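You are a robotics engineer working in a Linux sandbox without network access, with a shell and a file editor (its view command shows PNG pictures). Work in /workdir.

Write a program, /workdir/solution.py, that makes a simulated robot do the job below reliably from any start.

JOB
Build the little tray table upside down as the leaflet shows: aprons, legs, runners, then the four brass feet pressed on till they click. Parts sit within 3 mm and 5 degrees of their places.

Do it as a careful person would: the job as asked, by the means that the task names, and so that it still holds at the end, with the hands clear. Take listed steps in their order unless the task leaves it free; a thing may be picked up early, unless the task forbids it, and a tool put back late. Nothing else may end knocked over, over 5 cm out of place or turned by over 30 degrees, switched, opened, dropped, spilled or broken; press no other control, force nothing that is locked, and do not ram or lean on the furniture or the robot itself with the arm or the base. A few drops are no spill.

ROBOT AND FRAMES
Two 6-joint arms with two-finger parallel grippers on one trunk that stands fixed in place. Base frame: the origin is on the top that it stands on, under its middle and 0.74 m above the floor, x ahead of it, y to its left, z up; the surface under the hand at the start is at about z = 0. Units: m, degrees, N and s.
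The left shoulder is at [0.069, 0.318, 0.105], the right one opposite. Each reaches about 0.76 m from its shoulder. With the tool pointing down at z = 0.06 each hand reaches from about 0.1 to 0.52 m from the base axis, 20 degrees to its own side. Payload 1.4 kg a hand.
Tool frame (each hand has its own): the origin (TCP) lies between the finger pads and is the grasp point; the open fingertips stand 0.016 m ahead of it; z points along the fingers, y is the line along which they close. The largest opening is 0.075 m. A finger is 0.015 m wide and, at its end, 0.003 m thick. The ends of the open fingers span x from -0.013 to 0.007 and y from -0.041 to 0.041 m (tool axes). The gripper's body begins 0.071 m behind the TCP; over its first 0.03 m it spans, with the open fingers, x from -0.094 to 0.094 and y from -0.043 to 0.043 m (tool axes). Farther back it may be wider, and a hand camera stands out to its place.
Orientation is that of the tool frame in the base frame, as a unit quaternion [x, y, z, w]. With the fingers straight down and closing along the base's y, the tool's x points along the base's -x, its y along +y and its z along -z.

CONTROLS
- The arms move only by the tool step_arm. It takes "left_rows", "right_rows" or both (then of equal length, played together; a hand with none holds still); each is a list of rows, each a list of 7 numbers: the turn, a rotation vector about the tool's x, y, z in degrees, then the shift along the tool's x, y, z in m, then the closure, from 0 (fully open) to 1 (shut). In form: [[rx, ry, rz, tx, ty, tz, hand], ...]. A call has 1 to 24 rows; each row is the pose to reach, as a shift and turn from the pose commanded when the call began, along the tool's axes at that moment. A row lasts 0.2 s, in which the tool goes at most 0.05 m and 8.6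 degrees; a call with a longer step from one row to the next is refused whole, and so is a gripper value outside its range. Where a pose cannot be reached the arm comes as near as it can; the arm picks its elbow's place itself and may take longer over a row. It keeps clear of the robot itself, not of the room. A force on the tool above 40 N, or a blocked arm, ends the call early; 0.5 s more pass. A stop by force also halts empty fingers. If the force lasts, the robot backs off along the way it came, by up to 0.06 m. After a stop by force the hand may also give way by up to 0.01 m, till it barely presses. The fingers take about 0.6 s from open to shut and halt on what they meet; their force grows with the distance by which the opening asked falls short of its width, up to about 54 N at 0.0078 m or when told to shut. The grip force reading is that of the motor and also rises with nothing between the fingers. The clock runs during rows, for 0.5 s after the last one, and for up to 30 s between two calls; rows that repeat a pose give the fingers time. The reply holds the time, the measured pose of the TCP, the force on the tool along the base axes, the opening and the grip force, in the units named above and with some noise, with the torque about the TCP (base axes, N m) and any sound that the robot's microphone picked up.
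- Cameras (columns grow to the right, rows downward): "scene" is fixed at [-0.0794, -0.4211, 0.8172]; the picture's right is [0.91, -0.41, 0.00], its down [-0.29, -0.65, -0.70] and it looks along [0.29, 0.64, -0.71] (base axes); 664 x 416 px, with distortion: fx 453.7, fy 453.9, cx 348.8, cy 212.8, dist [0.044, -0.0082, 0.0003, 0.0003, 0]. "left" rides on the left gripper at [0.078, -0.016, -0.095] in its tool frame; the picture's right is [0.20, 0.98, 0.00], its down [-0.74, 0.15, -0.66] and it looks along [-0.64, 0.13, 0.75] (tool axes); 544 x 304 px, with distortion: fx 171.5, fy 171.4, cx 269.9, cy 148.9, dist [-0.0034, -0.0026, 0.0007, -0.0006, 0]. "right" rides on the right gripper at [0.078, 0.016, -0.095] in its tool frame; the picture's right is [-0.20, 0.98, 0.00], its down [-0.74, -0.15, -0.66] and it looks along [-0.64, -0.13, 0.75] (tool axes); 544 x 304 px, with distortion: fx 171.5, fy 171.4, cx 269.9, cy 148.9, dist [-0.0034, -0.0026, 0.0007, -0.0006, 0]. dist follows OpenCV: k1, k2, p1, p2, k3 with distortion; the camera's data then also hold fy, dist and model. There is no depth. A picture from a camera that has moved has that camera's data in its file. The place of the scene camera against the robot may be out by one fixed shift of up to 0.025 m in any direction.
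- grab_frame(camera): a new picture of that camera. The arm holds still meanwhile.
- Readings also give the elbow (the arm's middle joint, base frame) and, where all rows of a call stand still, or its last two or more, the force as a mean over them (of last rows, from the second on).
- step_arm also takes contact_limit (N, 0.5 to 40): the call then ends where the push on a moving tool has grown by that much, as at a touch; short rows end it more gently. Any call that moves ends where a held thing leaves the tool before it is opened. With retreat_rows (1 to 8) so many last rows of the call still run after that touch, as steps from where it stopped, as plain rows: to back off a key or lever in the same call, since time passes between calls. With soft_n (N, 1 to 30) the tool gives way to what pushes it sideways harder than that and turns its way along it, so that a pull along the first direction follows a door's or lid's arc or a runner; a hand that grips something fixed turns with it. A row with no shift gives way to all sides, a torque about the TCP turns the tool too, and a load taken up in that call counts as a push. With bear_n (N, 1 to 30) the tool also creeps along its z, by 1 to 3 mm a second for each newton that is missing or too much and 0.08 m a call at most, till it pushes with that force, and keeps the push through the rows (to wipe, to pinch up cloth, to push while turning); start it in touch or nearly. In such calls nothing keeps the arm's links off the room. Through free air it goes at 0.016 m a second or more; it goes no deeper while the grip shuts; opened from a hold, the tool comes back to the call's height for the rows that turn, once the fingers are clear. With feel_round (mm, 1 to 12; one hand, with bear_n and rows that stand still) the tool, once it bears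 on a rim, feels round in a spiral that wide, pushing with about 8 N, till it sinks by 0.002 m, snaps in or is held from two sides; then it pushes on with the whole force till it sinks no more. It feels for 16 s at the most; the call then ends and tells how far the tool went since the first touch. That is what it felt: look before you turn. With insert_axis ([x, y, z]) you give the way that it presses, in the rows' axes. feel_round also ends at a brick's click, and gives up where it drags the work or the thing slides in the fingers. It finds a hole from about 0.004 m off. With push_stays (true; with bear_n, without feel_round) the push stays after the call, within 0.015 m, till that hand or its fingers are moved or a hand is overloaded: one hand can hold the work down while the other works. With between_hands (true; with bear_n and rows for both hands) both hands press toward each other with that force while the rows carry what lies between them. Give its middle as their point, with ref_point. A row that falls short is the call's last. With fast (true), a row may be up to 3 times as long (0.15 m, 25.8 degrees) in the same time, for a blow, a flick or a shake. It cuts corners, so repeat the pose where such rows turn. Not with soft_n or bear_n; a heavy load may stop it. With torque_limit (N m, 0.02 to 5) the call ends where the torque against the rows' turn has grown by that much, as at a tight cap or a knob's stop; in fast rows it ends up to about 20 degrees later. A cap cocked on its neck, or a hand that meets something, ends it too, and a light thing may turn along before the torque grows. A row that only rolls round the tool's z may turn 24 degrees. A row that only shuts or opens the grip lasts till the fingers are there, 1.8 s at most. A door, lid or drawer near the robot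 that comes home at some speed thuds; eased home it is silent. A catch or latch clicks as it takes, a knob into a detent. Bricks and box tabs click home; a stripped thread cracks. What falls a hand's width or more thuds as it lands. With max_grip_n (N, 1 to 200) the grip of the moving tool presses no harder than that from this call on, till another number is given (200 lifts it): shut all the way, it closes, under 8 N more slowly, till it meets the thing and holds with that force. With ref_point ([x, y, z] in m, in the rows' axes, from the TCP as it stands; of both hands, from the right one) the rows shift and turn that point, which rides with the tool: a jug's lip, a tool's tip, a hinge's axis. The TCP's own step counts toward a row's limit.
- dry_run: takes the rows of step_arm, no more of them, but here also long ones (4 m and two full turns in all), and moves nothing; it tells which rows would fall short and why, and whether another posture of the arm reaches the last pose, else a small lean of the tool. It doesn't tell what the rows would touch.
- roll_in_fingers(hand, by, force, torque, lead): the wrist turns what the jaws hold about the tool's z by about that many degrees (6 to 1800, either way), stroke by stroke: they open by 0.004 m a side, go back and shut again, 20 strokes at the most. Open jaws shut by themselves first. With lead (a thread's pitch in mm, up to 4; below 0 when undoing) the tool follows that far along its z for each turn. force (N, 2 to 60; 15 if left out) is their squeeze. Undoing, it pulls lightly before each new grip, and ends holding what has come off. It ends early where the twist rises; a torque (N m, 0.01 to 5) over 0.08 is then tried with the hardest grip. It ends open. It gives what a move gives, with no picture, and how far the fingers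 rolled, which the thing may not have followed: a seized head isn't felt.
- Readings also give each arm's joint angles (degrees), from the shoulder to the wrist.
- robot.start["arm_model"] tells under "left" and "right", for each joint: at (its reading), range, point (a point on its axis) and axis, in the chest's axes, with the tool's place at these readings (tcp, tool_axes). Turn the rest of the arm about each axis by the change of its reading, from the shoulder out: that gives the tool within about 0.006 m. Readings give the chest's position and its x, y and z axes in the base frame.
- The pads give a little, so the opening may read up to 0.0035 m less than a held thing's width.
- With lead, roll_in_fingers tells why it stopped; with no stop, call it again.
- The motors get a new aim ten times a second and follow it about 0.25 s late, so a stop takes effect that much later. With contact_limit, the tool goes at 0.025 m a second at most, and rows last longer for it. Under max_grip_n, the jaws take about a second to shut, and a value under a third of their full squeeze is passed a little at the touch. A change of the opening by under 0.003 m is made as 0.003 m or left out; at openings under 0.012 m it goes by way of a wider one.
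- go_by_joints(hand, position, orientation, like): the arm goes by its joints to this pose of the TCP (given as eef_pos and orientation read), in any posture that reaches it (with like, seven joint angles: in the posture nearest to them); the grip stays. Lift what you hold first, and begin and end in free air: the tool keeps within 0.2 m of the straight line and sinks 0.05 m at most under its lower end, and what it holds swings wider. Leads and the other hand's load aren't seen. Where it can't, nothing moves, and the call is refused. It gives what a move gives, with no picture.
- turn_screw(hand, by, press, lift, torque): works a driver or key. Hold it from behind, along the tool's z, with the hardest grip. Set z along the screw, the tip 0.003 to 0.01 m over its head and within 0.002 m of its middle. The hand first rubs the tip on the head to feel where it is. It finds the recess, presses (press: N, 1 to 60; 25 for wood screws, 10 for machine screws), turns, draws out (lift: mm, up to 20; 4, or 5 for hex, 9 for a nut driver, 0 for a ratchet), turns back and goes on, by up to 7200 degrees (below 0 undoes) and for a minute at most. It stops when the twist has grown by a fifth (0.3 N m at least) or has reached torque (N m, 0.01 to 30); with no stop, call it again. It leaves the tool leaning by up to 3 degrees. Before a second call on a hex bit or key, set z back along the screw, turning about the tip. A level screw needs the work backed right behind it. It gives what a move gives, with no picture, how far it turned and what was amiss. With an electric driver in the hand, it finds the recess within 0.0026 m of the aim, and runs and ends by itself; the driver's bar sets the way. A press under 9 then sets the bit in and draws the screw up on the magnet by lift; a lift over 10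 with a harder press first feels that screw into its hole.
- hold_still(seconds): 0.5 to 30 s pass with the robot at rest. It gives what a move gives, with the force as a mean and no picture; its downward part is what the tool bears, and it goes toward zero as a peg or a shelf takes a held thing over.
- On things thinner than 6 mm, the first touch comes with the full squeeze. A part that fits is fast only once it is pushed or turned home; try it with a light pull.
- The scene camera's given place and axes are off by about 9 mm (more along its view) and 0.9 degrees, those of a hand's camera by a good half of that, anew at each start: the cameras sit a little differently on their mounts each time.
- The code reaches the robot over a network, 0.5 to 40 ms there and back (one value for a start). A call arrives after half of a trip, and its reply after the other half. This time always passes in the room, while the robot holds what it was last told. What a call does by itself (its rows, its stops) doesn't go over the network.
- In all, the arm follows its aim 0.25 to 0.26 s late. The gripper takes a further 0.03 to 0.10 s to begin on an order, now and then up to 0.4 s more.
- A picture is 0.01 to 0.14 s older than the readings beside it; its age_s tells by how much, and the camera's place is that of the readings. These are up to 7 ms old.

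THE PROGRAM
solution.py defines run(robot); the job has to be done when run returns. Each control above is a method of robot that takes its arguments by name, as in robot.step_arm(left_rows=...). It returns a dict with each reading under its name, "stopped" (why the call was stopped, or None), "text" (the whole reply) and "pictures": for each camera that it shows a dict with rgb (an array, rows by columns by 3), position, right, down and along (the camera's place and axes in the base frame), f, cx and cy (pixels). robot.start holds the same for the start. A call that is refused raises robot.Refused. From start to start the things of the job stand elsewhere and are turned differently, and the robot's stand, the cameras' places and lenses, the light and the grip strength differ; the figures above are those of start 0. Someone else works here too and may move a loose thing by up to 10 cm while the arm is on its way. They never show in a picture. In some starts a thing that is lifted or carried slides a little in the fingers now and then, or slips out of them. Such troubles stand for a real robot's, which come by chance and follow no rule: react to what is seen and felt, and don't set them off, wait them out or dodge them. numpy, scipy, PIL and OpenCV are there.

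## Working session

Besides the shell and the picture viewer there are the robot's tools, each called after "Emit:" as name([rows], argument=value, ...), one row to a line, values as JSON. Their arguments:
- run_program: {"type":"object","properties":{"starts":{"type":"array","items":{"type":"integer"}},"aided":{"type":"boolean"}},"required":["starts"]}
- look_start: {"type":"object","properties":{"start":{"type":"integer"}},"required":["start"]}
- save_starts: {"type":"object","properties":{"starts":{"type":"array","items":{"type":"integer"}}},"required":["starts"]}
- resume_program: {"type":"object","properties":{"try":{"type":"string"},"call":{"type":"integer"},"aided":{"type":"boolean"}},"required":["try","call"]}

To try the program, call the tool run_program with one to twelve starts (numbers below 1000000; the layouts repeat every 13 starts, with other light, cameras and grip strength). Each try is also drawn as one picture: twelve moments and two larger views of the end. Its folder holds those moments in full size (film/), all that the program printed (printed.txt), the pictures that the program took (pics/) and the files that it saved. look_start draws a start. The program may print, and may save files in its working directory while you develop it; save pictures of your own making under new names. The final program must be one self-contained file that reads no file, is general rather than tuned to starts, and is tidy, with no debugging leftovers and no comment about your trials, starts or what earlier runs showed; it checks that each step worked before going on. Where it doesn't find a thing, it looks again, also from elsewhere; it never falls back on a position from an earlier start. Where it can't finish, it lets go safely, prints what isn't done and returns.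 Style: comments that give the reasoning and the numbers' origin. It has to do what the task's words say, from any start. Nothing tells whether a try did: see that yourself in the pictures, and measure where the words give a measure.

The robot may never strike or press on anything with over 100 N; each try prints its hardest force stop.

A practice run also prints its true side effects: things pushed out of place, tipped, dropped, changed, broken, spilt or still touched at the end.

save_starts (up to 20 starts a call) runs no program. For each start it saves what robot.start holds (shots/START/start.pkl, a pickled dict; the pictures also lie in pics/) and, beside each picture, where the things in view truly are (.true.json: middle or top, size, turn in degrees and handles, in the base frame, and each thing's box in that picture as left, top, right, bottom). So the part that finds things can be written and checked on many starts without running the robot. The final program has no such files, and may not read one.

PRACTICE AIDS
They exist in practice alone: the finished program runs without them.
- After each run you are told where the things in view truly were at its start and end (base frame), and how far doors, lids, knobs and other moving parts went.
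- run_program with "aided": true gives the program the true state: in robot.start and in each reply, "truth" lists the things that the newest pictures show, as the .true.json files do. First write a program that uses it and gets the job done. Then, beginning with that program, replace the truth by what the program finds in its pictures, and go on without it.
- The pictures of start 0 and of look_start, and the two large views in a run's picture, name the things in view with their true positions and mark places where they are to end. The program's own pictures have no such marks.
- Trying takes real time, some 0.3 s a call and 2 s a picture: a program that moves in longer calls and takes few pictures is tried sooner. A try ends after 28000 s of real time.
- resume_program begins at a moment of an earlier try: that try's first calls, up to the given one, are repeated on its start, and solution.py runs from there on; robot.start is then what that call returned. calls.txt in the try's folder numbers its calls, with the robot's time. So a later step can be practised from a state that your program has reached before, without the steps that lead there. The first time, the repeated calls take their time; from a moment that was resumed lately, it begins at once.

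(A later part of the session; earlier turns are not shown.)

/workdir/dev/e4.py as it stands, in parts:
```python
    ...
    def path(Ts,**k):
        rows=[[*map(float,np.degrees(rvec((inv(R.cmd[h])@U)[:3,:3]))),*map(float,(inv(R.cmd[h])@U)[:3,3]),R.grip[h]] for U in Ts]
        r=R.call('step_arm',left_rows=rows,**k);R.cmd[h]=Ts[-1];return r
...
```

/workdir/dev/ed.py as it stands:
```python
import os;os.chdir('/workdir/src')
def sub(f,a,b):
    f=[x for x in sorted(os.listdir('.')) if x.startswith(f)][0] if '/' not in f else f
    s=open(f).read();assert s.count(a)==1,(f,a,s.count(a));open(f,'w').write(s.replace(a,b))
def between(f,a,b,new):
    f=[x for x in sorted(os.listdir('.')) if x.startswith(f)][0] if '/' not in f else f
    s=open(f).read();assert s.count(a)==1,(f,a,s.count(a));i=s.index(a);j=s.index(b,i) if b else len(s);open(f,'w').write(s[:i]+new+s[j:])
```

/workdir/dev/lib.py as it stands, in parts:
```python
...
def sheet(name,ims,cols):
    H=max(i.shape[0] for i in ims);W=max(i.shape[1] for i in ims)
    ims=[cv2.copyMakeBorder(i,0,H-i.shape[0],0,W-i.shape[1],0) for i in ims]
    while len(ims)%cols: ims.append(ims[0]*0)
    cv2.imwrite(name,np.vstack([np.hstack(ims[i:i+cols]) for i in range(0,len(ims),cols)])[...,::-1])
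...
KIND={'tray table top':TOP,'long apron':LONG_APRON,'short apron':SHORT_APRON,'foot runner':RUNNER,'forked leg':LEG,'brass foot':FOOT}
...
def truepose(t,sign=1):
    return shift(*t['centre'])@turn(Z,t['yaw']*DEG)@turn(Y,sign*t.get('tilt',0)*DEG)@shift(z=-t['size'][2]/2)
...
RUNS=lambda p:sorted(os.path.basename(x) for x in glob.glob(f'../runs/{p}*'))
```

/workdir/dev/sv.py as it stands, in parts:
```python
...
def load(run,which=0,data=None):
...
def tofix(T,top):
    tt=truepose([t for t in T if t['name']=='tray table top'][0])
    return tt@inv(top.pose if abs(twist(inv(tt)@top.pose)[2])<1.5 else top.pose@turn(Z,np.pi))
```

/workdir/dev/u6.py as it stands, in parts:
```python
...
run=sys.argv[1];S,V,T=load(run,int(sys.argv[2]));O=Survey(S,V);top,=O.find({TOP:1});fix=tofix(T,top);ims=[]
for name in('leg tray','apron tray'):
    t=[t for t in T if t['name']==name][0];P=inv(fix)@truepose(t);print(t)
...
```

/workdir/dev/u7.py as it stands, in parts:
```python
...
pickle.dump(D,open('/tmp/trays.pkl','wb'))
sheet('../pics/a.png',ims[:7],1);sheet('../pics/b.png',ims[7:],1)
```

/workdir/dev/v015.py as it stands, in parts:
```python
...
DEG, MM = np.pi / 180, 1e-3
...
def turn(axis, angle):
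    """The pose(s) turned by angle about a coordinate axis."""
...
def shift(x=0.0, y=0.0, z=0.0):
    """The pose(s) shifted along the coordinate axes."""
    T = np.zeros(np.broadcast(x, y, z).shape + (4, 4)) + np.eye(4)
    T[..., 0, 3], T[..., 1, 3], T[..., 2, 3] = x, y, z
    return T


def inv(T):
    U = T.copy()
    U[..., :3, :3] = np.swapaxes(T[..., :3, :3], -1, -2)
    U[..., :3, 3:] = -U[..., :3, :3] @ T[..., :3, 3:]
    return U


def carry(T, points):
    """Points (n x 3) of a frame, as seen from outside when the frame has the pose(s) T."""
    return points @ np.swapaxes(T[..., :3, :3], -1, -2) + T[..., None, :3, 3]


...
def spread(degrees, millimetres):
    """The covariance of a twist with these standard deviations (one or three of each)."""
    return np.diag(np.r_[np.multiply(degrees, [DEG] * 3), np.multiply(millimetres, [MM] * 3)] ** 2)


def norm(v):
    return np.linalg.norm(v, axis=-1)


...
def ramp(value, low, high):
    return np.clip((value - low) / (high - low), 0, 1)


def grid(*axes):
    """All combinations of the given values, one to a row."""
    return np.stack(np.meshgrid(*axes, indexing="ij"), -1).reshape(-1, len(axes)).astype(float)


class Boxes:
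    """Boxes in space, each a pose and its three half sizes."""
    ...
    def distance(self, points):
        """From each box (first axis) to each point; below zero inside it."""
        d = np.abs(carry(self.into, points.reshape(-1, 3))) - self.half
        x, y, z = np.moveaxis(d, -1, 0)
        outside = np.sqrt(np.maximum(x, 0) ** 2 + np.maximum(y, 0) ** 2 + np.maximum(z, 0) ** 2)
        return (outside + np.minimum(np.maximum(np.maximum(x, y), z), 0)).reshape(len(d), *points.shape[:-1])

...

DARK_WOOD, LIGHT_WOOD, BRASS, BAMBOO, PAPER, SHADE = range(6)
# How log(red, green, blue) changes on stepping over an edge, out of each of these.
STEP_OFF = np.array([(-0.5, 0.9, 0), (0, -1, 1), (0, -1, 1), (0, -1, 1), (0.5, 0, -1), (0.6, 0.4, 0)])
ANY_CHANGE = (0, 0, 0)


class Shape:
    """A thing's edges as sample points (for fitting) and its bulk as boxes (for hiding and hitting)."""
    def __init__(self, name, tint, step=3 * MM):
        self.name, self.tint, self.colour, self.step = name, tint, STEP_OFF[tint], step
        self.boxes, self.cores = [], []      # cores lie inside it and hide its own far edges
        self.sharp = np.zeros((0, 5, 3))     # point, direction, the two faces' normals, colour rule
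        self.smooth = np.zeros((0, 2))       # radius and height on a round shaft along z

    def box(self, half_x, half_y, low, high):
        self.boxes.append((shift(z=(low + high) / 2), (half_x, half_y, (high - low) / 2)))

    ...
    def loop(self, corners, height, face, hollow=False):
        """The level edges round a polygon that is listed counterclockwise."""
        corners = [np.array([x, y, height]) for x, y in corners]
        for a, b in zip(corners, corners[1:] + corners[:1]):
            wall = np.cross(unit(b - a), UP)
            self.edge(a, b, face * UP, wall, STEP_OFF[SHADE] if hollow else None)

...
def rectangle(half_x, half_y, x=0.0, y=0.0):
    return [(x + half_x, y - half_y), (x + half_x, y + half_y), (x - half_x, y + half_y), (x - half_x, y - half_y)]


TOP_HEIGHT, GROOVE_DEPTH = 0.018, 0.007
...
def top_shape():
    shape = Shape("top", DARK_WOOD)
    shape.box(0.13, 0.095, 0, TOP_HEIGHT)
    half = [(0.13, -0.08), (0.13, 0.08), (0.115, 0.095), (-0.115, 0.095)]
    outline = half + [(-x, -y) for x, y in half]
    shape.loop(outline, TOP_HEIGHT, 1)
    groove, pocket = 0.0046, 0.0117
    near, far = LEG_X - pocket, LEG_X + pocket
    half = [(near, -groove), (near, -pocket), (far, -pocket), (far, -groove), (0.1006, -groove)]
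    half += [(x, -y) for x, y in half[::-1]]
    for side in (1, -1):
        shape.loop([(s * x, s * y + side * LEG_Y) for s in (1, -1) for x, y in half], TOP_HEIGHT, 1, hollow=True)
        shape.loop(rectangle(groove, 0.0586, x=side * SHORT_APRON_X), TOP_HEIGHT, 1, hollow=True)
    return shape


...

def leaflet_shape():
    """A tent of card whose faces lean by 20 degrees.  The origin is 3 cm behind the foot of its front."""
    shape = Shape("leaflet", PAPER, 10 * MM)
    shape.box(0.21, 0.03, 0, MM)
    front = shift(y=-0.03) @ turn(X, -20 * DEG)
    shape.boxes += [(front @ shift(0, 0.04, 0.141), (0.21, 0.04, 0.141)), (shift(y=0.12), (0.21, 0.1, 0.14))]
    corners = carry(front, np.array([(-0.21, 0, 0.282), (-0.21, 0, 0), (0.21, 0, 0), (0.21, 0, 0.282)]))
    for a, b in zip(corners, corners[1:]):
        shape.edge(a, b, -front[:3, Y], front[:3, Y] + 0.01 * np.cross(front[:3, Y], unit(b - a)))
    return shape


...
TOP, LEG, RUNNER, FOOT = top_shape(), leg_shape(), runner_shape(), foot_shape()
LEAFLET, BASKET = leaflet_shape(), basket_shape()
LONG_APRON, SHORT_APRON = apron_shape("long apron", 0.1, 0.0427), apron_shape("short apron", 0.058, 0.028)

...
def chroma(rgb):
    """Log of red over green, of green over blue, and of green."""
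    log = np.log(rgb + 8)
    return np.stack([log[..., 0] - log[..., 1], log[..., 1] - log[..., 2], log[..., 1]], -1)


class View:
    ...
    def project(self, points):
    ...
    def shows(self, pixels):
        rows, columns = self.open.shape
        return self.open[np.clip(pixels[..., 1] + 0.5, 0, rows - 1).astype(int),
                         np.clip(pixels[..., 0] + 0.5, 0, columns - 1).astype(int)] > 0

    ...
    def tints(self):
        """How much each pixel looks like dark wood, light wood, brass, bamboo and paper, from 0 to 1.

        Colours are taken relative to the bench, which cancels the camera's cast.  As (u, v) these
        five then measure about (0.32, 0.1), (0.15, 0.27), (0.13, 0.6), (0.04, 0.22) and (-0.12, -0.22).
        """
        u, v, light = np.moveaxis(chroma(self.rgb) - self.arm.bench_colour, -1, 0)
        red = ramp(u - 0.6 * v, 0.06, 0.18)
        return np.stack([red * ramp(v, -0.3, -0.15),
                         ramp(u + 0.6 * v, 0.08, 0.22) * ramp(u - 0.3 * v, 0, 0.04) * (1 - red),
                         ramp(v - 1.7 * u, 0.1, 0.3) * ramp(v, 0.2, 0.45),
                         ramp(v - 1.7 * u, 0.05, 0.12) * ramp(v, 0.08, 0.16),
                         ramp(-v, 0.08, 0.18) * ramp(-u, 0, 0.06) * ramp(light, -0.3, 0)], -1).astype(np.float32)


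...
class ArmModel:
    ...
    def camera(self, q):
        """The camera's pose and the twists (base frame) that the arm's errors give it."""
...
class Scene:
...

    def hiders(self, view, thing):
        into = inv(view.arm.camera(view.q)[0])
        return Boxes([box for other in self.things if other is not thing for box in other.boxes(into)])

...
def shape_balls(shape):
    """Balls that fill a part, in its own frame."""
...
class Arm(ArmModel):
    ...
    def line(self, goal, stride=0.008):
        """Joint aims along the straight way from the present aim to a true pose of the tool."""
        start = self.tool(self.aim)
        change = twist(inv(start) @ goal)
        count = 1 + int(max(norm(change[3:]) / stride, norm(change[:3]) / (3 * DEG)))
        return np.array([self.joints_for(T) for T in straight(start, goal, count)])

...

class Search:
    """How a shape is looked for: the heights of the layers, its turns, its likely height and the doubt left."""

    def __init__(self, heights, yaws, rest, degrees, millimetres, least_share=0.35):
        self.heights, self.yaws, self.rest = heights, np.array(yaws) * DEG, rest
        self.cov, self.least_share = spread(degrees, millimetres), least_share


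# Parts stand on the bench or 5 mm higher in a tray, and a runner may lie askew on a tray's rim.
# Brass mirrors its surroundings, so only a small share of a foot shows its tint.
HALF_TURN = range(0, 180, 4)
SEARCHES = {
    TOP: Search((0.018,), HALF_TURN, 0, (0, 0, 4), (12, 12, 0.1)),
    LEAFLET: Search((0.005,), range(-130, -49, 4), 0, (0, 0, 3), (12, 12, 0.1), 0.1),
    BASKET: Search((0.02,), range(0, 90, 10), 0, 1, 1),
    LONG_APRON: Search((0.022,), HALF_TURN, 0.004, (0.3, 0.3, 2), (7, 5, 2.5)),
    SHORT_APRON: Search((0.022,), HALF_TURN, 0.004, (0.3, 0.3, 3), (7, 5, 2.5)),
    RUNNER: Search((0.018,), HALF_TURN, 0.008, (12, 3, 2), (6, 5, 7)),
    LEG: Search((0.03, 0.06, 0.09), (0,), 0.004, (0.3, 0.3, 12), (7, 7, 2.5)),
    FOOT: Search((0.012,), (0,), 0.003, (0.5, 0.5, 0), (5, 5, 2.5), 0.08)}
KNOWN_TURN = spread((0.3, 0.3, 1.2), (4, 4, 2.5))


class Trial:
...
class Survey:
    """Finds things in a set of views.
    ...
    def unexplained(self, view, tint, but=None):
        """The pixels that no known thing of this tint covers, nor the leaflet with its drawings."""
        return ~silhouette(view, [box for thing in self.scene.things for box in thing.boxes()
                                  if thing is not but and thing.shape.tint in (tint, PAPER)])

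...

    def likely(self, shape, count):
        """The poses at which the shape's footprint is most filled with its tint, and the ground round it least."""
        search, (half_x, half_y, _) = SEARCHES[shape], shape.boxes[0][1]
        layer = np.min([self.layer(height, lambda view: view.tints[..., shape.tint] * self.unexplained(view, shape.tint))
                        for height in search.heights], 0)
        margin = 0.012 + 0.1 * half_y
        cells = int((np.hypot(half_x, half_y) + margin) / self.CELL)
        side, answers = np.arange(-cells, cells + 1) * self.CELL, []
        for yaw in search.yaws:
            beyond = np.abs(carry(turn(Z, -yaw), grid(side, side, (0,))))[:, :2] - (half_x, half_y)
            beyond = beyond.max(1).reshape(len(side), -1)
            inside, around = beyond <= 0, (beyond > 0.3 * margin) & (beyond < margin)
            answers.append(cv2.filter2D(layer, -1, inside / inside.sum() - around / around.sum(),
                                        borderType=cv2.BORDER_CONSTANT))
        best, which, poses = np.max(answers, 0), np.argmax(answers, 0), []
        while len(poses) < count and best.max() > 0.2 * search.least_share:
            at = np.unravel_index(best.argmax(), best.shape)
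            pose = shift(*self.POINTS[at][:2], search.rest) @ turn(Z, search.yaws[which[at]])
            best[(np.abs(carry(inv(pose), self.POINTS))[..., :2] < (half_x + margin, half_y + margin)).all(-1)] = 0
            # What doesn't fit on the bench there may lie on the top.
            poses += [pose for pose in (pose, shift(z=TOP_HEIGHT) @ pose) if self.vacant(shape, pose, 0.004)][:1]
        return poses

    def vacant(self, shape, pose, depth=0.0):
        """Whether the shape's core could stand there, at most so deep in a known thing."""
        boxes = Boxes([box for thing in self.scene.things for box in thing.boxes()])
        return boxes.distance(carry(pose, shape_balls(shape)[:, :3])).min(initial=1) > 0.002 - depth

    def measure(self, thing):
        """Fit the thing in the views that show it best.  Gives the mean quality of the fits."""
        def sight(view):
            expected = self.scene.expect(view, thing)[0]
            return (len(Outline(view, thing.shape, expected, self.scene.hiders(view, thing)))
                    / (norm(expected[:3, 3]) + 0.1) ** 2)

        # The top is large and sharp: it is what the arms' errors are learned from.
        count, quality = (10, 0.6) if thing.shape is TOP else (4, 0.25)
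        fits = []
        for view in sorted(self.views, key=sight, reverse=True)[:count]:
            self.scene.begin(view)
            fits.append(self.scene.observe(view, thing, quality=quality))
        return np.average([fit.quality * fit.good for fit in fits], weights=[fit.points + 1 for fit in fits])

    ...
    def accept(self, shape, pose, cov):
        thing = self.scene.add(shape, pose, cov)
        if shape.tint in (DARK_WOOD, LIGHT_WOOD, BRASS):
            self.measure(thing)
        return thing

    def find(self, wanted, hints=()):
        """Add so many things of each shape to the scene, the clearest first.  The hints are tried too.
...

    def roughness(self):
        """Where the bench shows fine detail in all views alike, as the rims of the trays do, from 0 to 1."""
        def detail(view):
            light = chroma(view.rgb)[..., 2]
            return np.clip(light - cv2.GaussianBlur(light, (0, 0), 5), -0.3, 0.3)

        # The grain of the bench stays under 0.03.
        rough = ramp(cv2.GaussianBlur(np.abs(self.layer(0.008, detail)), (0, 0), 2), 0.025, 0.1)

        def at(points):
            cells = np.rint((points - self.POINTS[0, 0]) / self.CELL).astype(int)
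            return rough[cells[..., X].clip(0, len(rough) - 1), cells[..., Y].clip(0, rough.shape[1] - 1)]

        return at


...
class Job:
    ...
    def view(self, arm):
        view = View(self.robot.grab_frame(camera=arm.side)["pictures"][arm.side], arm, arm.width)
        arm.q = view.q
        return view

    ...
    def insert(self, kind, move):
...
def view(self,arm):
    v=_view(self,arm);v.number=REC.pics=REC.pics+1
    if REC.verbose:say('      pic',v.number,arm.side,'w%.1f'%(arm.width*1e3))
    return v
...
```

View /workdir/pics/a.png

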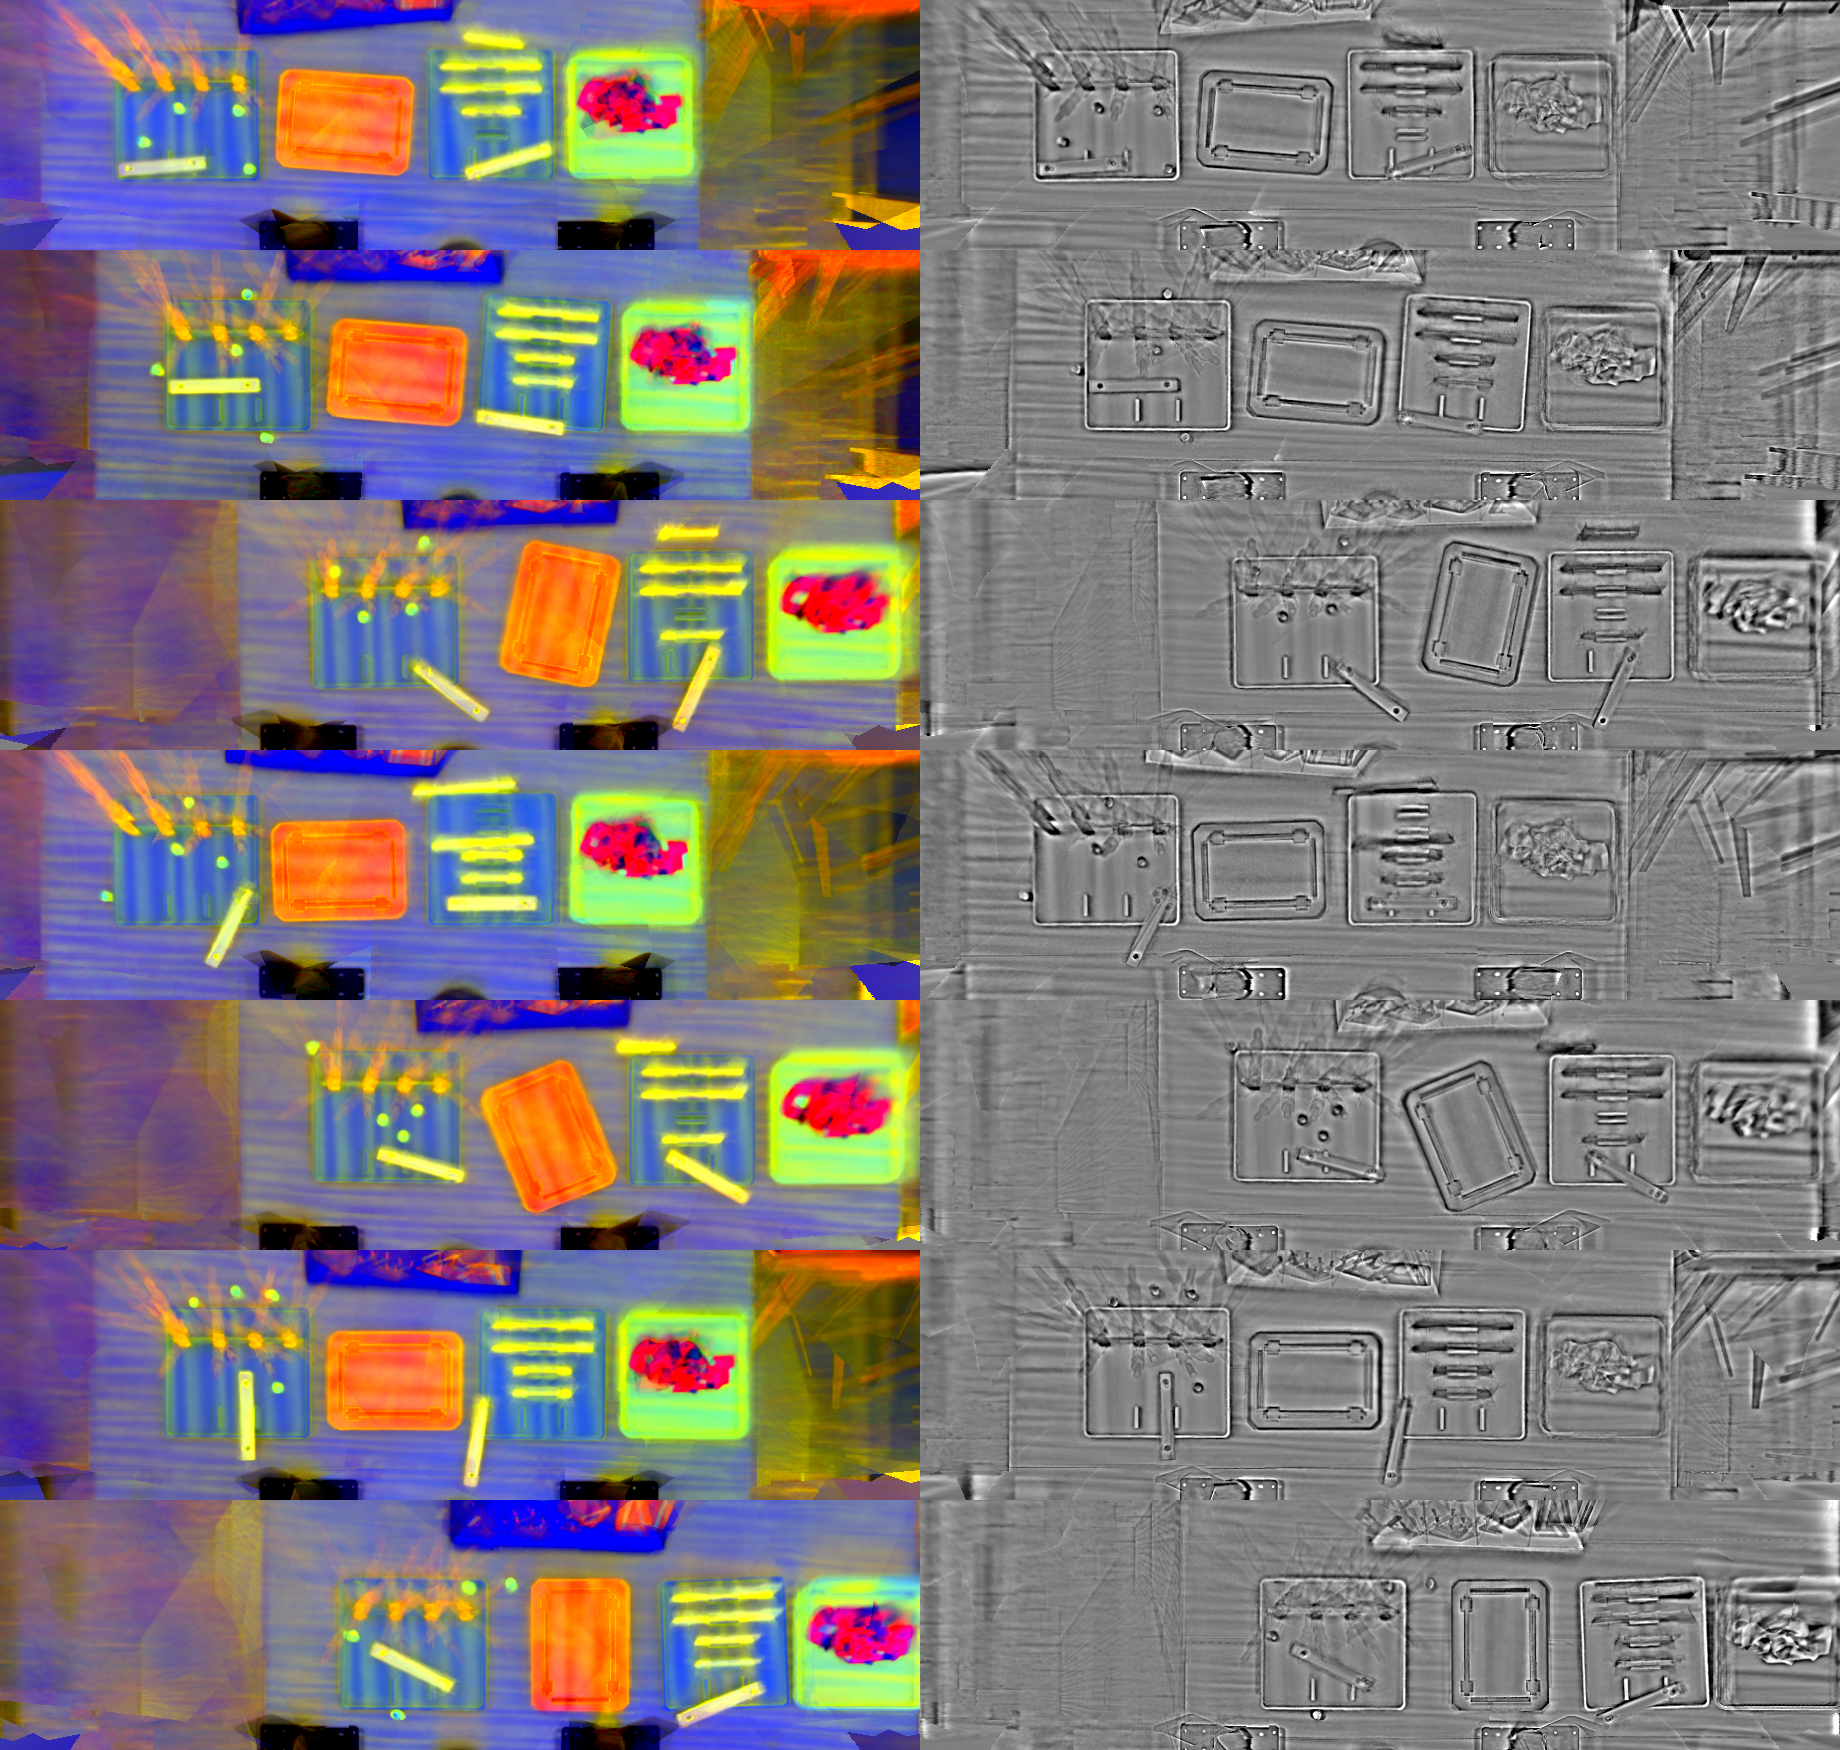

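```bash
cd /workdir/dev && cat > u8.py <<'E'
from lib import *
D=pickle.load(open('/tmp/trays.pkl','rb'))
for run,(col,d,T,fix) in D.items():
    trays={t['name']:truepose(t) for t in T if t['name'].endswith(' tray')};print(run)
    for t in T:
        if t['name'] in KIND and KIND[t['name']] is not TOP:
            n,P=min(trays.items(),key=lambda kv:norm(kv[1][:2,3]-t['centre'][:2]));p=carry(inv(P),np.array([t['centre']]))[0]/MM
            if t['name'] in('brass foot','foot runner') or abs(p[0])>3 and t['name']!='forked leg' or run[-2:]=='26' or t['name']=='forked leg' and abs(p[1]-65)>3:print('   ',t['name'],n[:3],p[:2].round(),'z',round(t['centre'][2]*1e3-t['size'][2]*500,1),'yaw',t['yaw']+90,'tilt',t['tilt'])
E
python3 u8.py
```

```text
015_start26
    long apron apr [ 0. 50.] z 5.0 yaw 0.0 tilt 0
    short apron apr [  5. 148.] z 0.0 yaw 171.0 tilt 0
    foot runner leg [ -46. -102.] z 13.0 yaw 183.0 tilt 5
    long apron apr [ 0. 95.] z 5.0 yaw 0.0 tilt 0
    short apron apr [0. 5.] z 5.0 yaw 0.0 tilt 0
    foot runner apr [ 34. -96.] z 13.0 yaw 196.0 tilt 0
    forked leg leg [-105.   65.] z 5.5 yaw 0.0 tilt 0
    forked leg leg [-35.  65.] z 5.5 yaw 0.0 tilt 0
    forked leg leg [35. 65.] z 5.5 yaw 0.0 tilt 0
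    forked leg leg [105.  65.] z 5.5 yaw 0.0 tilt 0
    brass foot leg [-85. -52.] z 5.5 yaw 68.0 tilt 0
    brass foot leg [-14.  15.] z 5.5 yaw 190.0 tilt 0
    brass foot leg [ 125. -108.] z 5.5 yaw 124.0 tilt 0
    brass foot leg [105.  10.] z 5.5 yaw -30.0 tilt 0
015_start27
    foot runner leg [-46. -42.] z 5.0 yaw 1.0 tilt 0
    foot runner apr [ -42. -123.] z 13.0 yaw 171.0 tilt 0
    brass foot leg [-163.   -9.] z 0.5 yaw 176.0 tilt 0
    brass foot leg [  55. -145.] z 0.5 yaw -41.0 tilt 0
    brass foot leg [-3. 30.] z 5.5 yaw -3.0 tilt 0
    brass foot leg [ 20. 142.] z 0.5 yaw 75.0 tilt 0
015_start28
    foot runner leg [ 129. -139.] z 11.0 yaw 144.0 tilt 10
    short apron apr [ -4. 165.] z 0.0 yaw 1.0 tilt 0
    foot runner apr [   9. -147.] z 11.0 yaw 247.0 tilt 7
    brass foot leg [-100.  102.] z 5.5 yaw 253.0 tilt 0
    brass foot leg [52. 26.] z 5.5 yaw 85.0 tilt 0
    brass foot leg [-45.  11.] z 5.5 yaw 28.0 tilt 0
    brass foot leg [ 79. 162.] z 0.5 yaw 129.0 tilt 0
015_start29
    long apron apr [-19.  31.] z 5.0 yaw 3.0 tilt 0
    foot runner leg [  90. -134.] z 13.0 yaw 63.0 tilt 9
    long apron apr [-56. 140.] z 0.0 yaw 4.0 tilt 0
    foot runner apr [  0. -90.] z 13.0 yaw 0.0 tilt 0
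    brass foot leg [-162.  -70.] z 0.5 yaw 3.0 tilt 0
    brass foot leg [-18.  22.] z 5.5 yaw 269.0 tilt 0
    brass foot leg [72. -4.] z 5.5 yaw 109.0 tilt 0
    brass foot leg [  7. 116.] z 5.5 yaw 193.0 tilt 0
015_start30
    foot runner leg [ 70. -97.] z 13.0 yaw -15.0 tilt 0
    short apron apr [-92. 146.] z 0.0 yaw 180.0 tilt 0
    foot runner apr [  28. -114.] z 13.0 yaw -30.0 tilt 0
    brass foot leg [-150.  137.] z 0.5 yaw 14.0 tilt 0
    brass foot leg [-8. -6.] z 5.5 yaw -67.0 tilt 0
    brass foot leg [61. 14.] z 5.5 yaw -58.0 tilt 0
    brass foot leg [ 34. -38.] z 5.5 yaw 114.0 tilt 0
015_start31
    foot runner leg [ 22. -88.] z 11.0 yaw 93.0 tilt 4
    foot runner apr [-129. -139.] z 12.0 yaw 260.0 tilt 26
    brass foot leg [-86. 140.] z 0.5 yaw 12.0 tilt 0
    brass foot leg [ -2. 164.] z 0.5 yaw 182.0 tilt 0
    brass foot leg [ 82. -30.] z 5.5 yaw 227.0 tilt 0
    brass foot leg [ 71. 159.] z 0.5 yaw -86.0 tilt 0
015_start32
    foot runner leg [  0. -48.] z 10.0 yaw 154.0 tilt 4
    foot runner apr [ -15. -120.] z 13.0 yaw 22.0 tilt 0
    brass foot leg [ -31. -141.] z 0.5 yaw 110.0 tilt 0
    brass foot leg [112. 116.] z 5.5 yaw 140.0 tilt 0
    brass foot leg [193. 124.] z 0.5 yaw -75.0 tilt 0
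    brass foot leg [-120.   17.] z 5.5 yaw 21.0 tilt 0
015_start33
    short apron apr [-157.  142.] z 0.0 yaw 10.0 tilt 0
    foot runner leg [-39. -95.] z 13.0 yaw -23.0 tilt 0
    foot runner apr [  47. -128.] z 13.0 yaw -11.0 tilt 0
    brass foot leg [-78. 151.] z 0.5 yaw 263.0 tilt 0
    brass foot leg [193. 128.] z 0.5 yaw 210.0 tilt 0
    brass foot leg [ 19. 170.] z 0.5 yaw 160.0 tilt 0
    brass foot leg [ 1. 14.] z 5.5 yaw 208.0 tilt 0
015_start34
    short apron apr [  3. -17.] z 5.0 yaw 180.0 tilt 0
    foot runner leg [-41.  19.] z 5.0 yaw 182.0 tilt 0
    foot runner apr [  58. -137.] z 12.0 yaw 41.0 tilt 10
    brass foot leg [-95. -48.] z 5.5 yaw -29.0 tilt 0
    brass foot leg [ 83. 106.] z 5.5 yaw 115.0 tilt 0
    brass foot leg [106.  18.] z 5.5 yaw 97.0 tilt 0
    brass foot leg [111. -77.] z 5.5 yaw -43.0 tilt 0
015_start36
    short apron apr [ 46. -19.] z 5.0 yaw 2.0 tilt 0
    foot runner leg [-11. -61.] z 10.0 yaw 65.0 tilt 5
    foot runner apr [ -33. -117.] z 13.0 yaw -31.0 tilt 0
    brass foot leg [-155.  142.] z 0.5 yaw 155.0 tilt 0
    brass foot leg [155.  66.] z 0.5 yaw -7.0 tilt 0
    brass foot leg [ 155. -138.] z 0.5 yaw 150.0 tilt 0
    brass foot leg [ 54. 108.] z 5.5 yaw -17.0 tilt 0
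015_start37
    foot runner leg [  67. -148.] z 11.0 yaw 109.0 tilt 7
    foot runner apr [ -46. -147.] z 10.0 yaw 145.0 tilt 9
    brass foot leg [-125.  -39.] z 5.5 yaw 152.0 tilt 0
    brass foot leg [190. 119.] z 0.5 yaw 181.0 tilt 0
    brass foot leg [159. -49.] z 0.5 yaw 132.0 tilt 0
    brass foot leg [  7. -19.] z 5.5 yaw -70.0 tilt 0
015_start38
    foot runner leg [ 122. -108.] z 13.0 yaw 251.0 tilt 0
    foot runner apr [ -77. -132.] z 13.0 yaw 225.0 tilt 11
    brass foot leg [-162. -137.] z 0.5 yaw 39.0 tilt 0
    brass foot leg [  8. 152.] z 0.5 yaw 9.0 tilt 0
    brass foot leg [   9. -110.] z 5.5 yaw -68.0 tilt 0
    brass foot leg [16. 21.] z 5.5 yaw 71.0 tilt 0
014_start22
    foot runner leg [ -32. -128.] z 13.0 yaw 256.0 tilt 0
    foot runner apr [  51. -122.] z 13.0 yaw 182.0 tilt 0
    brass foot leg [-106.  -52.] z 5.5 yaw 217.0 tilt 0
    brass foot leg [19. 21.] z 5.5 yaw 245.0 tilt 0
    brass foot leg [-16.  27.] z 5.5 yaw 264.0 tilt 0
    brass foot leg [ 51. 174.] z 0.5 yaw 97.0 tilt 0
```

```bash
cd /workdir/dev && cat > u9.py <<'E'
from sv import *
from scipy.optimize import minimize
def ridge(view):
    light = chroma(view.rgb)[..., 2]
    return np.clip(light - cv2.GaussianBlur(light, (0, 0), 2), -0.1, 0.1)
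acc={}
for run in RUNS('015')[:12]:
    S,V,T=load(run,0);O=Survey(S,V);top,=O.find({TOP:1});fix=tofix(T,top)
    R=[ridge(v) for v in V];C=[v.arm.camera(v.q)[0] for v in V]
    def at(P,pts):
        tot=0;ws=.02
        for v,r,c in zip(V,R,C):
            seen=carry(inv(c)@P,pts);px=v.project(seen).astype('f4');w=v.shows(px)*(seen[...,2]>.03)*c[2,3]*.09/norm(seen)**3
            tot=tot+w*cv2.remap(r,px,None,cv2.INTER_LINEAR);ws=ws+w
        return tot/ws
    for name,hx in(('leg tray',.1405),('apron tray',.1205)):
        t=[t for t in T if t['name']==name][0];P=inv(fix)@truepose(t);P=shift(*P[:2,3])@turn(Z,np.arctan2(P[1,0],P[0,0]))
        s=np.linspace(-.9,.9,60)
        def f(x):
            a,b,h=hx+x[3]*MM,.1255+x[4]*MM,.013+x[5]*MM
            pts=np.array([np.c_[s*a,0*s+b,0*s+h],np.c_[s*a,0*s-b,0*s+h],np.c_[0*s+a,s*b,0*s+h],np.c_[0*s-a,s*b,0*s+h]])
            return -at(P@shift(x[0]*MM,x[1]*MM)@turn(Z,x[2]*.3*DEG),pts).mean()
        r=minimize(f,np.zeros(6),method='Nelder-Mead',options=dict(initial_simplex=np.vstack([np.zeros(6),2*np.eye(6)]),xatol=.05,fatol=1e-5))
        print(run,name,r.x.round(1),round(-r.fun,3));x=r.x
        Q=P@shift(x[0]*MM,x[1]*MM)@turn(Z,x[2]*.3*DEG)
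        G=grid(np.arange(-.15,.15,.0005),np.arange(-.16,.16,.0005),(.014,))[:,[1,0,2]].reshape(600,-1,3)[::-1]
        acc.setdefault(name,[]).append(at(Q,G))
ims=[]
for n,a in acc.items():
    im=np.repeat(np.clip(128+np.median(a,0)*1800,0,255).astype('u1')[...,None],3,2)
    for k in range(-15,16):
        cv2.line(im,(320+k*20,0),(320+k*20,12 if k%5==0 else 5),(255,0,0));cv2.line(im,(0,299+k*20),(12 if k%5==0 else 5,299+k*20),(255,0,0))
    ims.append(im)
sheet('../pics/a.png',ims,2)
E
time python3 u9.py
```

```text
015_start26 leg tray [-1.1  2.3 -0.6  2.5  2.4  0. ] 0.062
015_start26 apron tray [-0.5 -3.2 -1.1  2.3  1.3  0.8] 0.061
015_start27 leg tray [-0.2  3.1 -1.7  2.8  2.6 -0.5] 0.079
015_start27 apron tray [ 1.   3.  -4.   2.6 -1.1 -0.2] 0.062
015_start28 leg tray [0.9 2.2 0.  1.8 2.6 0.7] 0.065
015_start28 apron tray [ 1.1 -2.  -1.8  2.4  2.5  0.2] 0.082
015_start29 leg tray [-0.9 -2.3  2.1  3.2  2.3  0.4] 0.059
015_start29 apron tray [-0.2  1.9  2.2  2.1  2.7 -1.6] 0.055
015_start30 leg tray [ 0.1 -2.2  3.6  2.1  2.8  0.7] 0.07
015_start30 apron tray [-0.8 -0.7  2.2  2.4 -0.8  0.2] 0.055
015_start31 leg tray [-1.2  0.1  0.4  3.1  2.2 -0.4] 0.068
015_start31 apron tray [-0.1 -0.  -0.7  2.3  2.5 -0.3] 0.069
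015_start32 leg tray [-0.3  2.1  2.4  2.  -1.6 -1.7] 0.041
015_start32 apron tray [-0.6 -1.   3.2  2.2 -2.6 -1.1] 0.058
015_start33 leg tray [-0.5  1.7 -0.9  3.3  2.4 -0.3] 0.06
015_start33 apron tray [-0.7  3.  -0.1  1.8 -2.6  0.3] 0.061
015_start34 leg tray [-0.4  2.4 -1.8  2.4  2.6 -0.4] 0.066
015_start34 apron tray [-2.1 -1.5 -0.4  1.3  3.   0.6] 0.055
015_start36 leg tray [-0.3 -0.3  1.1  2.6  2.4  0. ] 0.074
015_start36 apron tray [-0.2  0.9  0.6  1.9  2.8 -0.1] 0.073
015_start37 leg tray [-1.4 -0.5  0.6  2.8  2.2 -0.5] 0.061
015_start37 apron tray [-2.1 -0.7  0.3  2.1  2.7  1. ] 0.062
015_start38 leg tray [-0.8 -0.7  0.6  2.9  2.4 -0.2] 0.062
015_start38 apron tray [-0.9  0.2 -1.5  1.9  2.8  0.2] 0.075
real	2m11.913s
user	2m11.196s
sys	0m2.564s
```

View /workdir/pics/a.png

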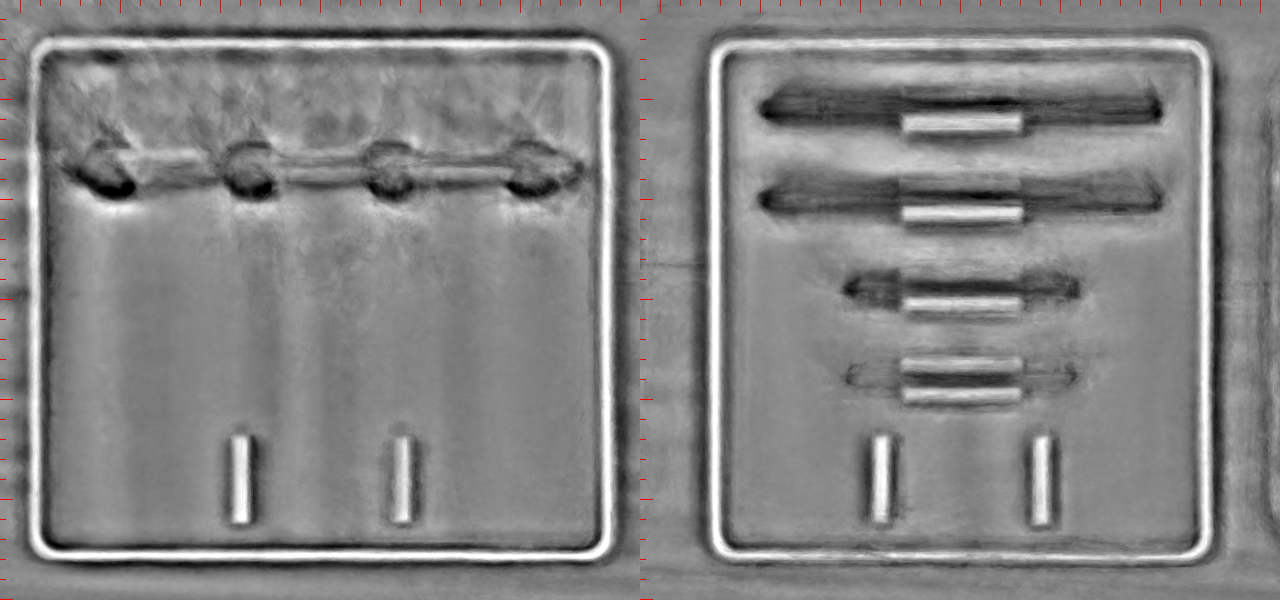

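```bash
cd /workdir/dev && cat > /tmp/e1.py <<'E'
import sys;sys.path.insert(0,'/workdir/dev')
from ed import *
sub('b','''DARK_WOOD, LIGHT_WOOD, BRASS, BAMBOO, PAPER, SHADE = range(6)
# How log(red, green, blue) changes on stepping over an edge, out of each of these.
STEP_OFF = np.array([(-0.5, 0.9, 0), (0, -1, 1), (0, -1, 1), (0, -1, 1), (0.5, 0, -1), (0.6, 0.4, 0)])''',
'''DARK_WOOD, LIGHT_WOOD, BRASS, BAMBOO, PAPER, RIM, SHADE = range(7)
# How log(red, green, blue) changes on stepping over an edge, out of each of these.
STEP_OFF = np.array([(-0.5, 0.9, 0), (0, -1, 1), (0, -1, 1), (0, -1, 1), (0.5, 0, -1), (-0.6, -0.4, 0), (0.6, 0.4, 0)])''')
sub('b','''        self.sharp = np.zeros((0, 5, 3)) ''','''        self.deck = None                     # half length, half width and height of a face that parts stand on
        self.sharp = np.zeros((0, 5, 3)) ''')
sub('b','''    def box(self, half_x, half_y, low, high):
        self.boxes.append((shift(z=(low + high) / 2), (half_x, half_y, (high - low) / 2)))''','''    def box(self, half_x, half_y, low, high, x=0.0, y=0.0):
        self.boxes.append((shift(x, y, (low + high) / 2), (half_x, half_y, (high - low) / 2)))''')
sub('b','''    shape.box(0.13, 0.095, 0, TOP_HEIGHT)
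''','''    shape.box(0.13, 0.095, 0, TOP_HEIGHT)
    shape.deck = (0.13, 0.095, TOP_HEIGHT)
''')
sub('b','''def leaflet_shape():''','''def tray_shape(name, half_length, racks):
    """A rim, two bearers for a runner, and racks; each is half length, half width, height, x and y."""
    shape = Shape(name, RIM, 6 * MM)
    shape.deck = (half_length, 0.128, 0.005)
    bars = [bar for side in (1, -1) for bar in ((half_length, 0.002, 0.013, 0, side * 0.128),
                                                (0.002, 0.128, 0.013, side * half_length, 0),
                                                (0.004, 0.022, 0.013, side * 0.04, -0.09))]
    for half_x, half_y, height, x, y in bars + racks:
        shape.box(half_x, half_y, 0, height, x, y)
        # Its top is lighter than its sides; the rim's rounded corners are left out.
        ends = [half - 0.01 * (half > 0.1) for half in (half_x, half_y)]
        shape.loop(rectangle(*ends, x, y)[::-1], height, 1, hollow=True)
    return shape


def leaflet_shape():''')
sub('b','''LONG_APRON, SHORT_APRON = apron_shape''','''LEG_TRAY = tray_shape("leg tray", 0.143, [(0.128, 0.004, 0.023, 0, 0.065)])
APRON_TRAY = tray_shape("apron tray", 0.123, [(0.03, 0.003, 0.015, 0, slot + side) for slot, side in
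                                              grid((-0.04, 0.005, 0.05, 0.095), (0.0075, -0.0075))])
LONG_APRON, SHORT_APRON = apron_shape''')
sub('c','''        """How much each pixel looks like dark wood, light wood, brass, bamboo and paper, from 0 to 1.

        Colours are taken relative to the bench, which cancels the camera's cast.  As (u, v) these
        five then measure about (0.32, 0.1), (0.15, 0.27), (0.13, 0.6), (0.04, 0.22) and (-0.12, -0.22).
        """''','''        """How much each pixel looks like dark wood, light wood, brass, bamboo, paper and a rim, from 0 to 1.

        Colours are taken relative to the bench, which cancels the camera's cast.  As (u, v) the first
        five then measure about (0.32, 0.1), (0.15, 0.27), (0.13, 0.6), (0.04, 0.22) and (-0.12, -0.22).
        The trays have nearly the bench's colour, but their rims show as fine light lines.
        """''')
sub('c','''ramp(light, -0.3, 0)], -1).astype(np.float32)''','''ramp(light, -0.3, 0),
                         ramp(light - cv2.GaussianBlur(light, (0, 0), 2), 0, 0.1) * ramp(-u, -0.08, -0.02)], -1).astype(np.float32)''')
sub('d','''    def hiders(self, view, thing):''','''    def ground(self, poses):
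        """The height at which things would stand there: on the bench, in a tray or on the top."""
        heights = np.zeros(poses.shape[:-2])
        for thing in self.things:
            if thing.shape.deck:
                within = (np.abs((inv(thing.pose) @ poses)[..., :2, 3]) < thing.shape.deck[:2]).all(-1)
                heights = np.maximum(heights, within * thing.shape.deck[Z])
        return heights

    def hiders(self, view, thing):''')
between('f','class Search:','KNOWN_TURN','''class Search:
    """How a shape is looked for: the heights of the layers, its turns, and the doubt left about its pose."""

    def __init__(self, heights, yaws, degrees, millimetres, least_share=0.35):
        self.heights, self.yaws = heights, np.array(yaws) * DEG
        self.cov, self.least_share = spread(degrees, millimetres), least_share


# All stands on the bench or in a tray, but a runner may lie askew on a tray's rim.
# Brass mirrors its surroundings, so only a small share of a foot shows its tint.
HALF_TURN = range(0, 180, 4)
SEARCHES = {
    TOP: Search((0.018,), HALF_TURN, (0, 0, 4), (12, 12, 0.1)),
    LEAFLET: Search((0.005,), range(-130, -49, 4), (0, 0, 3), (12, 12, 0.1), 0.1),
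    BASKET: Search((0.02,), range(0, 90, 10), 1, 1),
    LEG_TRAY: Search((0.013,), range(-135, -44, 2), (0, 0, 0.7), (2, 2, 0.5), 0.1),
    APRON_TRAY: Search((0.013,), range(-135, -44, 2), (0, 0, 0.7), (2, 2, 0.5), 0.1),
    LONG_APRON: Search((0.022,), HALF_TURN, (0.3, 0.3, 2), (7, 5, 1)),
    SHORT_APRON: Search((0.022,), HALF_TURN, (0.3, 0.3, 3), (7, 5, 1)),
    RUNNER: Search((0.018,), HALF_TURN, (12, 3, 2), (6, 5, 7)),
    LEG: Search((0.03, 0.06, 0.09), (0,), (0.3, 0.3, 12), (7, 7, 1)),
    FOOT: Search((0.012,), (0,), (0.5, 0.5, 0), (5, 5, 1), 0.08)}
''')
between('f','    def likely(','    def measure(','''    def likely(self, shape, count):
        """The poses at which the shape's footprint is most filled with its tint, and the ground round it least."""
        def tint(view):
            return view.tints[..., shape.tint] * self.unexplained(view, shape.tint)

        search, boxes = SEARCHES[shape], Boxes(shape.boxes if shape.tint == RIM else shape.boxes[:1])
        layer = np.min([self.layer(height, tint) for height in search.heights], 0)
        half = (np.abs(boxes.into[:, None, :3, 3]) + boxes.half).max((0, 1))[:2]
        margin = 0.012 + 0.1 * half[Y]
        side = np.arange(-(cells := int((norm(half) + margin) / self.CELL)), cells + 1) * self.CELL
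        best, yaws, poses = np.zeros_like(layer), np.zeros_like(layer), []
        for yaw in search.yaws:
            beyond = np.abs(carry(boxes.into @ turn(Z, -yaw), grid(side, side, (0,)))) - boxes.half
            beyond = np.maximum(beyond[..., X], beyond[..., Y]).min(0).reshape(len(side), -1)
            inside, around = beyond <= 0, (beyond > 0.3 * margin) & (beyond < margin)
            answer = cv2.filter2D(layer, -1, inside / inside.sum() - around / around.sum(), borderType=cv2.BORDER_CONSTANT)
            yaws[answer > best], best = yaw, np.maximum(answer, best)
        while len(poses) < count and best.max() > 0.2 * search.least_share:
            at = np.unravel_index(best.argmax(), best.shape)
            pose = shift(*self.POINTS[at]) @ turn(Z, yaws[at])
            best[(np.abs(carry(inv(pose), self.POINTS))[..., :2] < half + margin).all(-1)] = 0
            if shape.tint in PART_TINTS and shape is not TOP:
                pose[Z, 3] = self.scene.ground(pose) + 0.006 * (shape is RUNNER)
            if self.vacant(shape, pose, 0.004):
                poses.append(pose)
        return poses

    def vacant(self, shape, pose, depth=0.0):
        """Whether the shape's core could stand there, at most so deep in a known thing other than a tray."""
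        boxes = Boxes([box for thing in self.scene.things if thing.shape.tint != RIM for box in thing.boxes()])
        return boxes.distance(carry(pose, shape_balls(shape)[:, :3])).min(initial=1) > 0.002 - depth

''')
sub('b','''ANY_CHANGE = (0, 0, 0)
''','''ANY_CHANGE = (0, 0, 0)
PART_TINTS = (LIGHT_WOOD, DARK_WOOD, BRASS)
''')
sub('f','''        if shape.tint in (DARK_WOOD, LIGHT_WOOD, BRASS):
            self.measure(thing)''','''        if shape.tint in (*PART_TINTS, RIM):
            self.measure(thing)''')
between('f','''
    def roughness(self):''',None,'')
E
python3 /tmp/e1.py && cat > v2.py <<'E'
# trays and parts found offline, against the truth
from sv import *
import lib
NAMES={**KIND,'leg tray':LEG_TRAY,'apron tray':APRON_TRAY}
if '-v' in sys.argv:lib.note=lambda *a:print('     ',*[np.round(x,2) if isinstance(x,(np.ndarray,np.floating,float)) else x for x in a])
for run in [r for a in sys.argv[1:] if a[0]!='-' for r in RUNS(a)]:
    S,V,T=load(run,0);O=Survey(S,V);t0=time.time();top,=O.find({TOP:1});O.find({LEAFLET:1,BASKET:1});t1=time.time();trays=O.find({LEG_TRAY:1,APRON_TRAY:1});t2=time.time()
    if '-p' in sys.argv:
        for w in ({LONG_APRON:2,SHORT_APRON:2,RUNNER:2},{LEG:4},{FOOT:4}):O.find(w)
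    fix=tofix(T,top);print(run,'cpu %.0f %.0f %.0f'%(t1-t0,t2-t1,time.time()-t2),len(S.things))
    for th in S.things:
        c=[t for t in T if NAMES.get(t['name']) is th.shape]
        if not c or th is top:continue
        P=fix@th.pose;h=c[0]['size'][2]/2;ctr=carry(P,np.array([[0,0,h]]))[0];t=min(c,key=lambda t:norm(ctr-t['centre']));per=90 if th.shape is LEG else 180
        e=(ctr-t['centre'])/MM;dy=(np.arctan2(P[1,0],P[0,0])/DEG-t['yaw']+per/2)%per-per/2
        rel=''
        if th.shape is FOOT:
            tr=[x for x in trays if x.shape is LEG_TRAY][0];tt=truepose([t for t in T if t['name']=='leg tray'][0]);rel=((inv(tr.pose)@th.pose)[:2,3]-carry(inv(tt),np.array([t['centre']]))[0,:2])/MM;rel=rel.round(1)
        print('   %-12s'%th.shape.name,e.round(1),'' if th.shape is FOOT else round(dy,1),rel)
E
python3 v2.py 015_start2 -v
```

```text
      found top [297.68 228.43   0.01] 0.86 0.89 344.58 False
      found leaflet [517.91 230.09   0.03] 0.65 0.64 285.45 False
      found basket [ 308. -342.    0.] 1.0 0.54 266.37 False
      found apron tray [310.03 -61.6   -0.01] 0.57 0.28 44.06 False
      found leg tray [305.78 549.27  -0.68] 0.47 0.27 29.46 False
015_start26 cpu 8 8 0 5
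   apron tray   [-2.6  0.5 -0.5] -0.4 
   leg tray     [ 2.1  0.7 -1.5] -0.5 
      found top [296.16 126.43   0.  ] 0.89 0.87 368.66 False
      found basket [ 304. -450.    0.] 1.0 0.64 291.11 False
      found leaflet [510.46 129.16   0.05] 0.53 0.64 251.35 False
      found leg tray [308.12 443.83  -0.06] 0.55 0.29 39.71 False
      found apron tray [ 313.94 -169.79   -0.23] 0.5 0.25 36.08 False
015_start27 cpu 8 5 0 5
   leg tray     [ 2.7  0.3 -0.6] -0.4 
   apron tray   [-1.  -0.8 -0.9] -0.9 
      found top [ 314.88 -199.65    0.01] 0.88 0.92 369.17 False
      found leaflet [524.15 -99.6    0.01] 0.53 0.61 238.69 False
      found basket [ 310. -748.    0.] 1.0 0.53 164.74 False
      found apron tray [ 305.96 -461.87   -0.43] 0.61 0.29 46.53 False
      found leg tray [294.17 148.3    0.01] 0.55 0.27 39.93 False
015_start28 cpu 8 5 0 5
   apron tray   [-1.2 -0.5 -1.1] -0.4 
   leg tray     [ 2.3  0.8 -0.5] 0.0 
      found top [293.05 240.98   0.  ] 0.89 0.81 341.95 False
      found basket [ 318. -352.    0.] 1.0 0.59 289.58 False
      found leaflet [531.8  262.25   0.04] 0.64 0.62 256.87 False
      found apron tray [319.87 -62.82   0.04] 0.55 0.28 40.69 False
      found leg tray [318.05 548.18  -0.28] 0.5 0.28 30.87 False
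015_start29 cpu 8 5 0 5
   apron tray   [ 1.5  0.1 -0.7] 0.5 
   leg tray     [-2.3  0.6 -0.9] 0.4 
```

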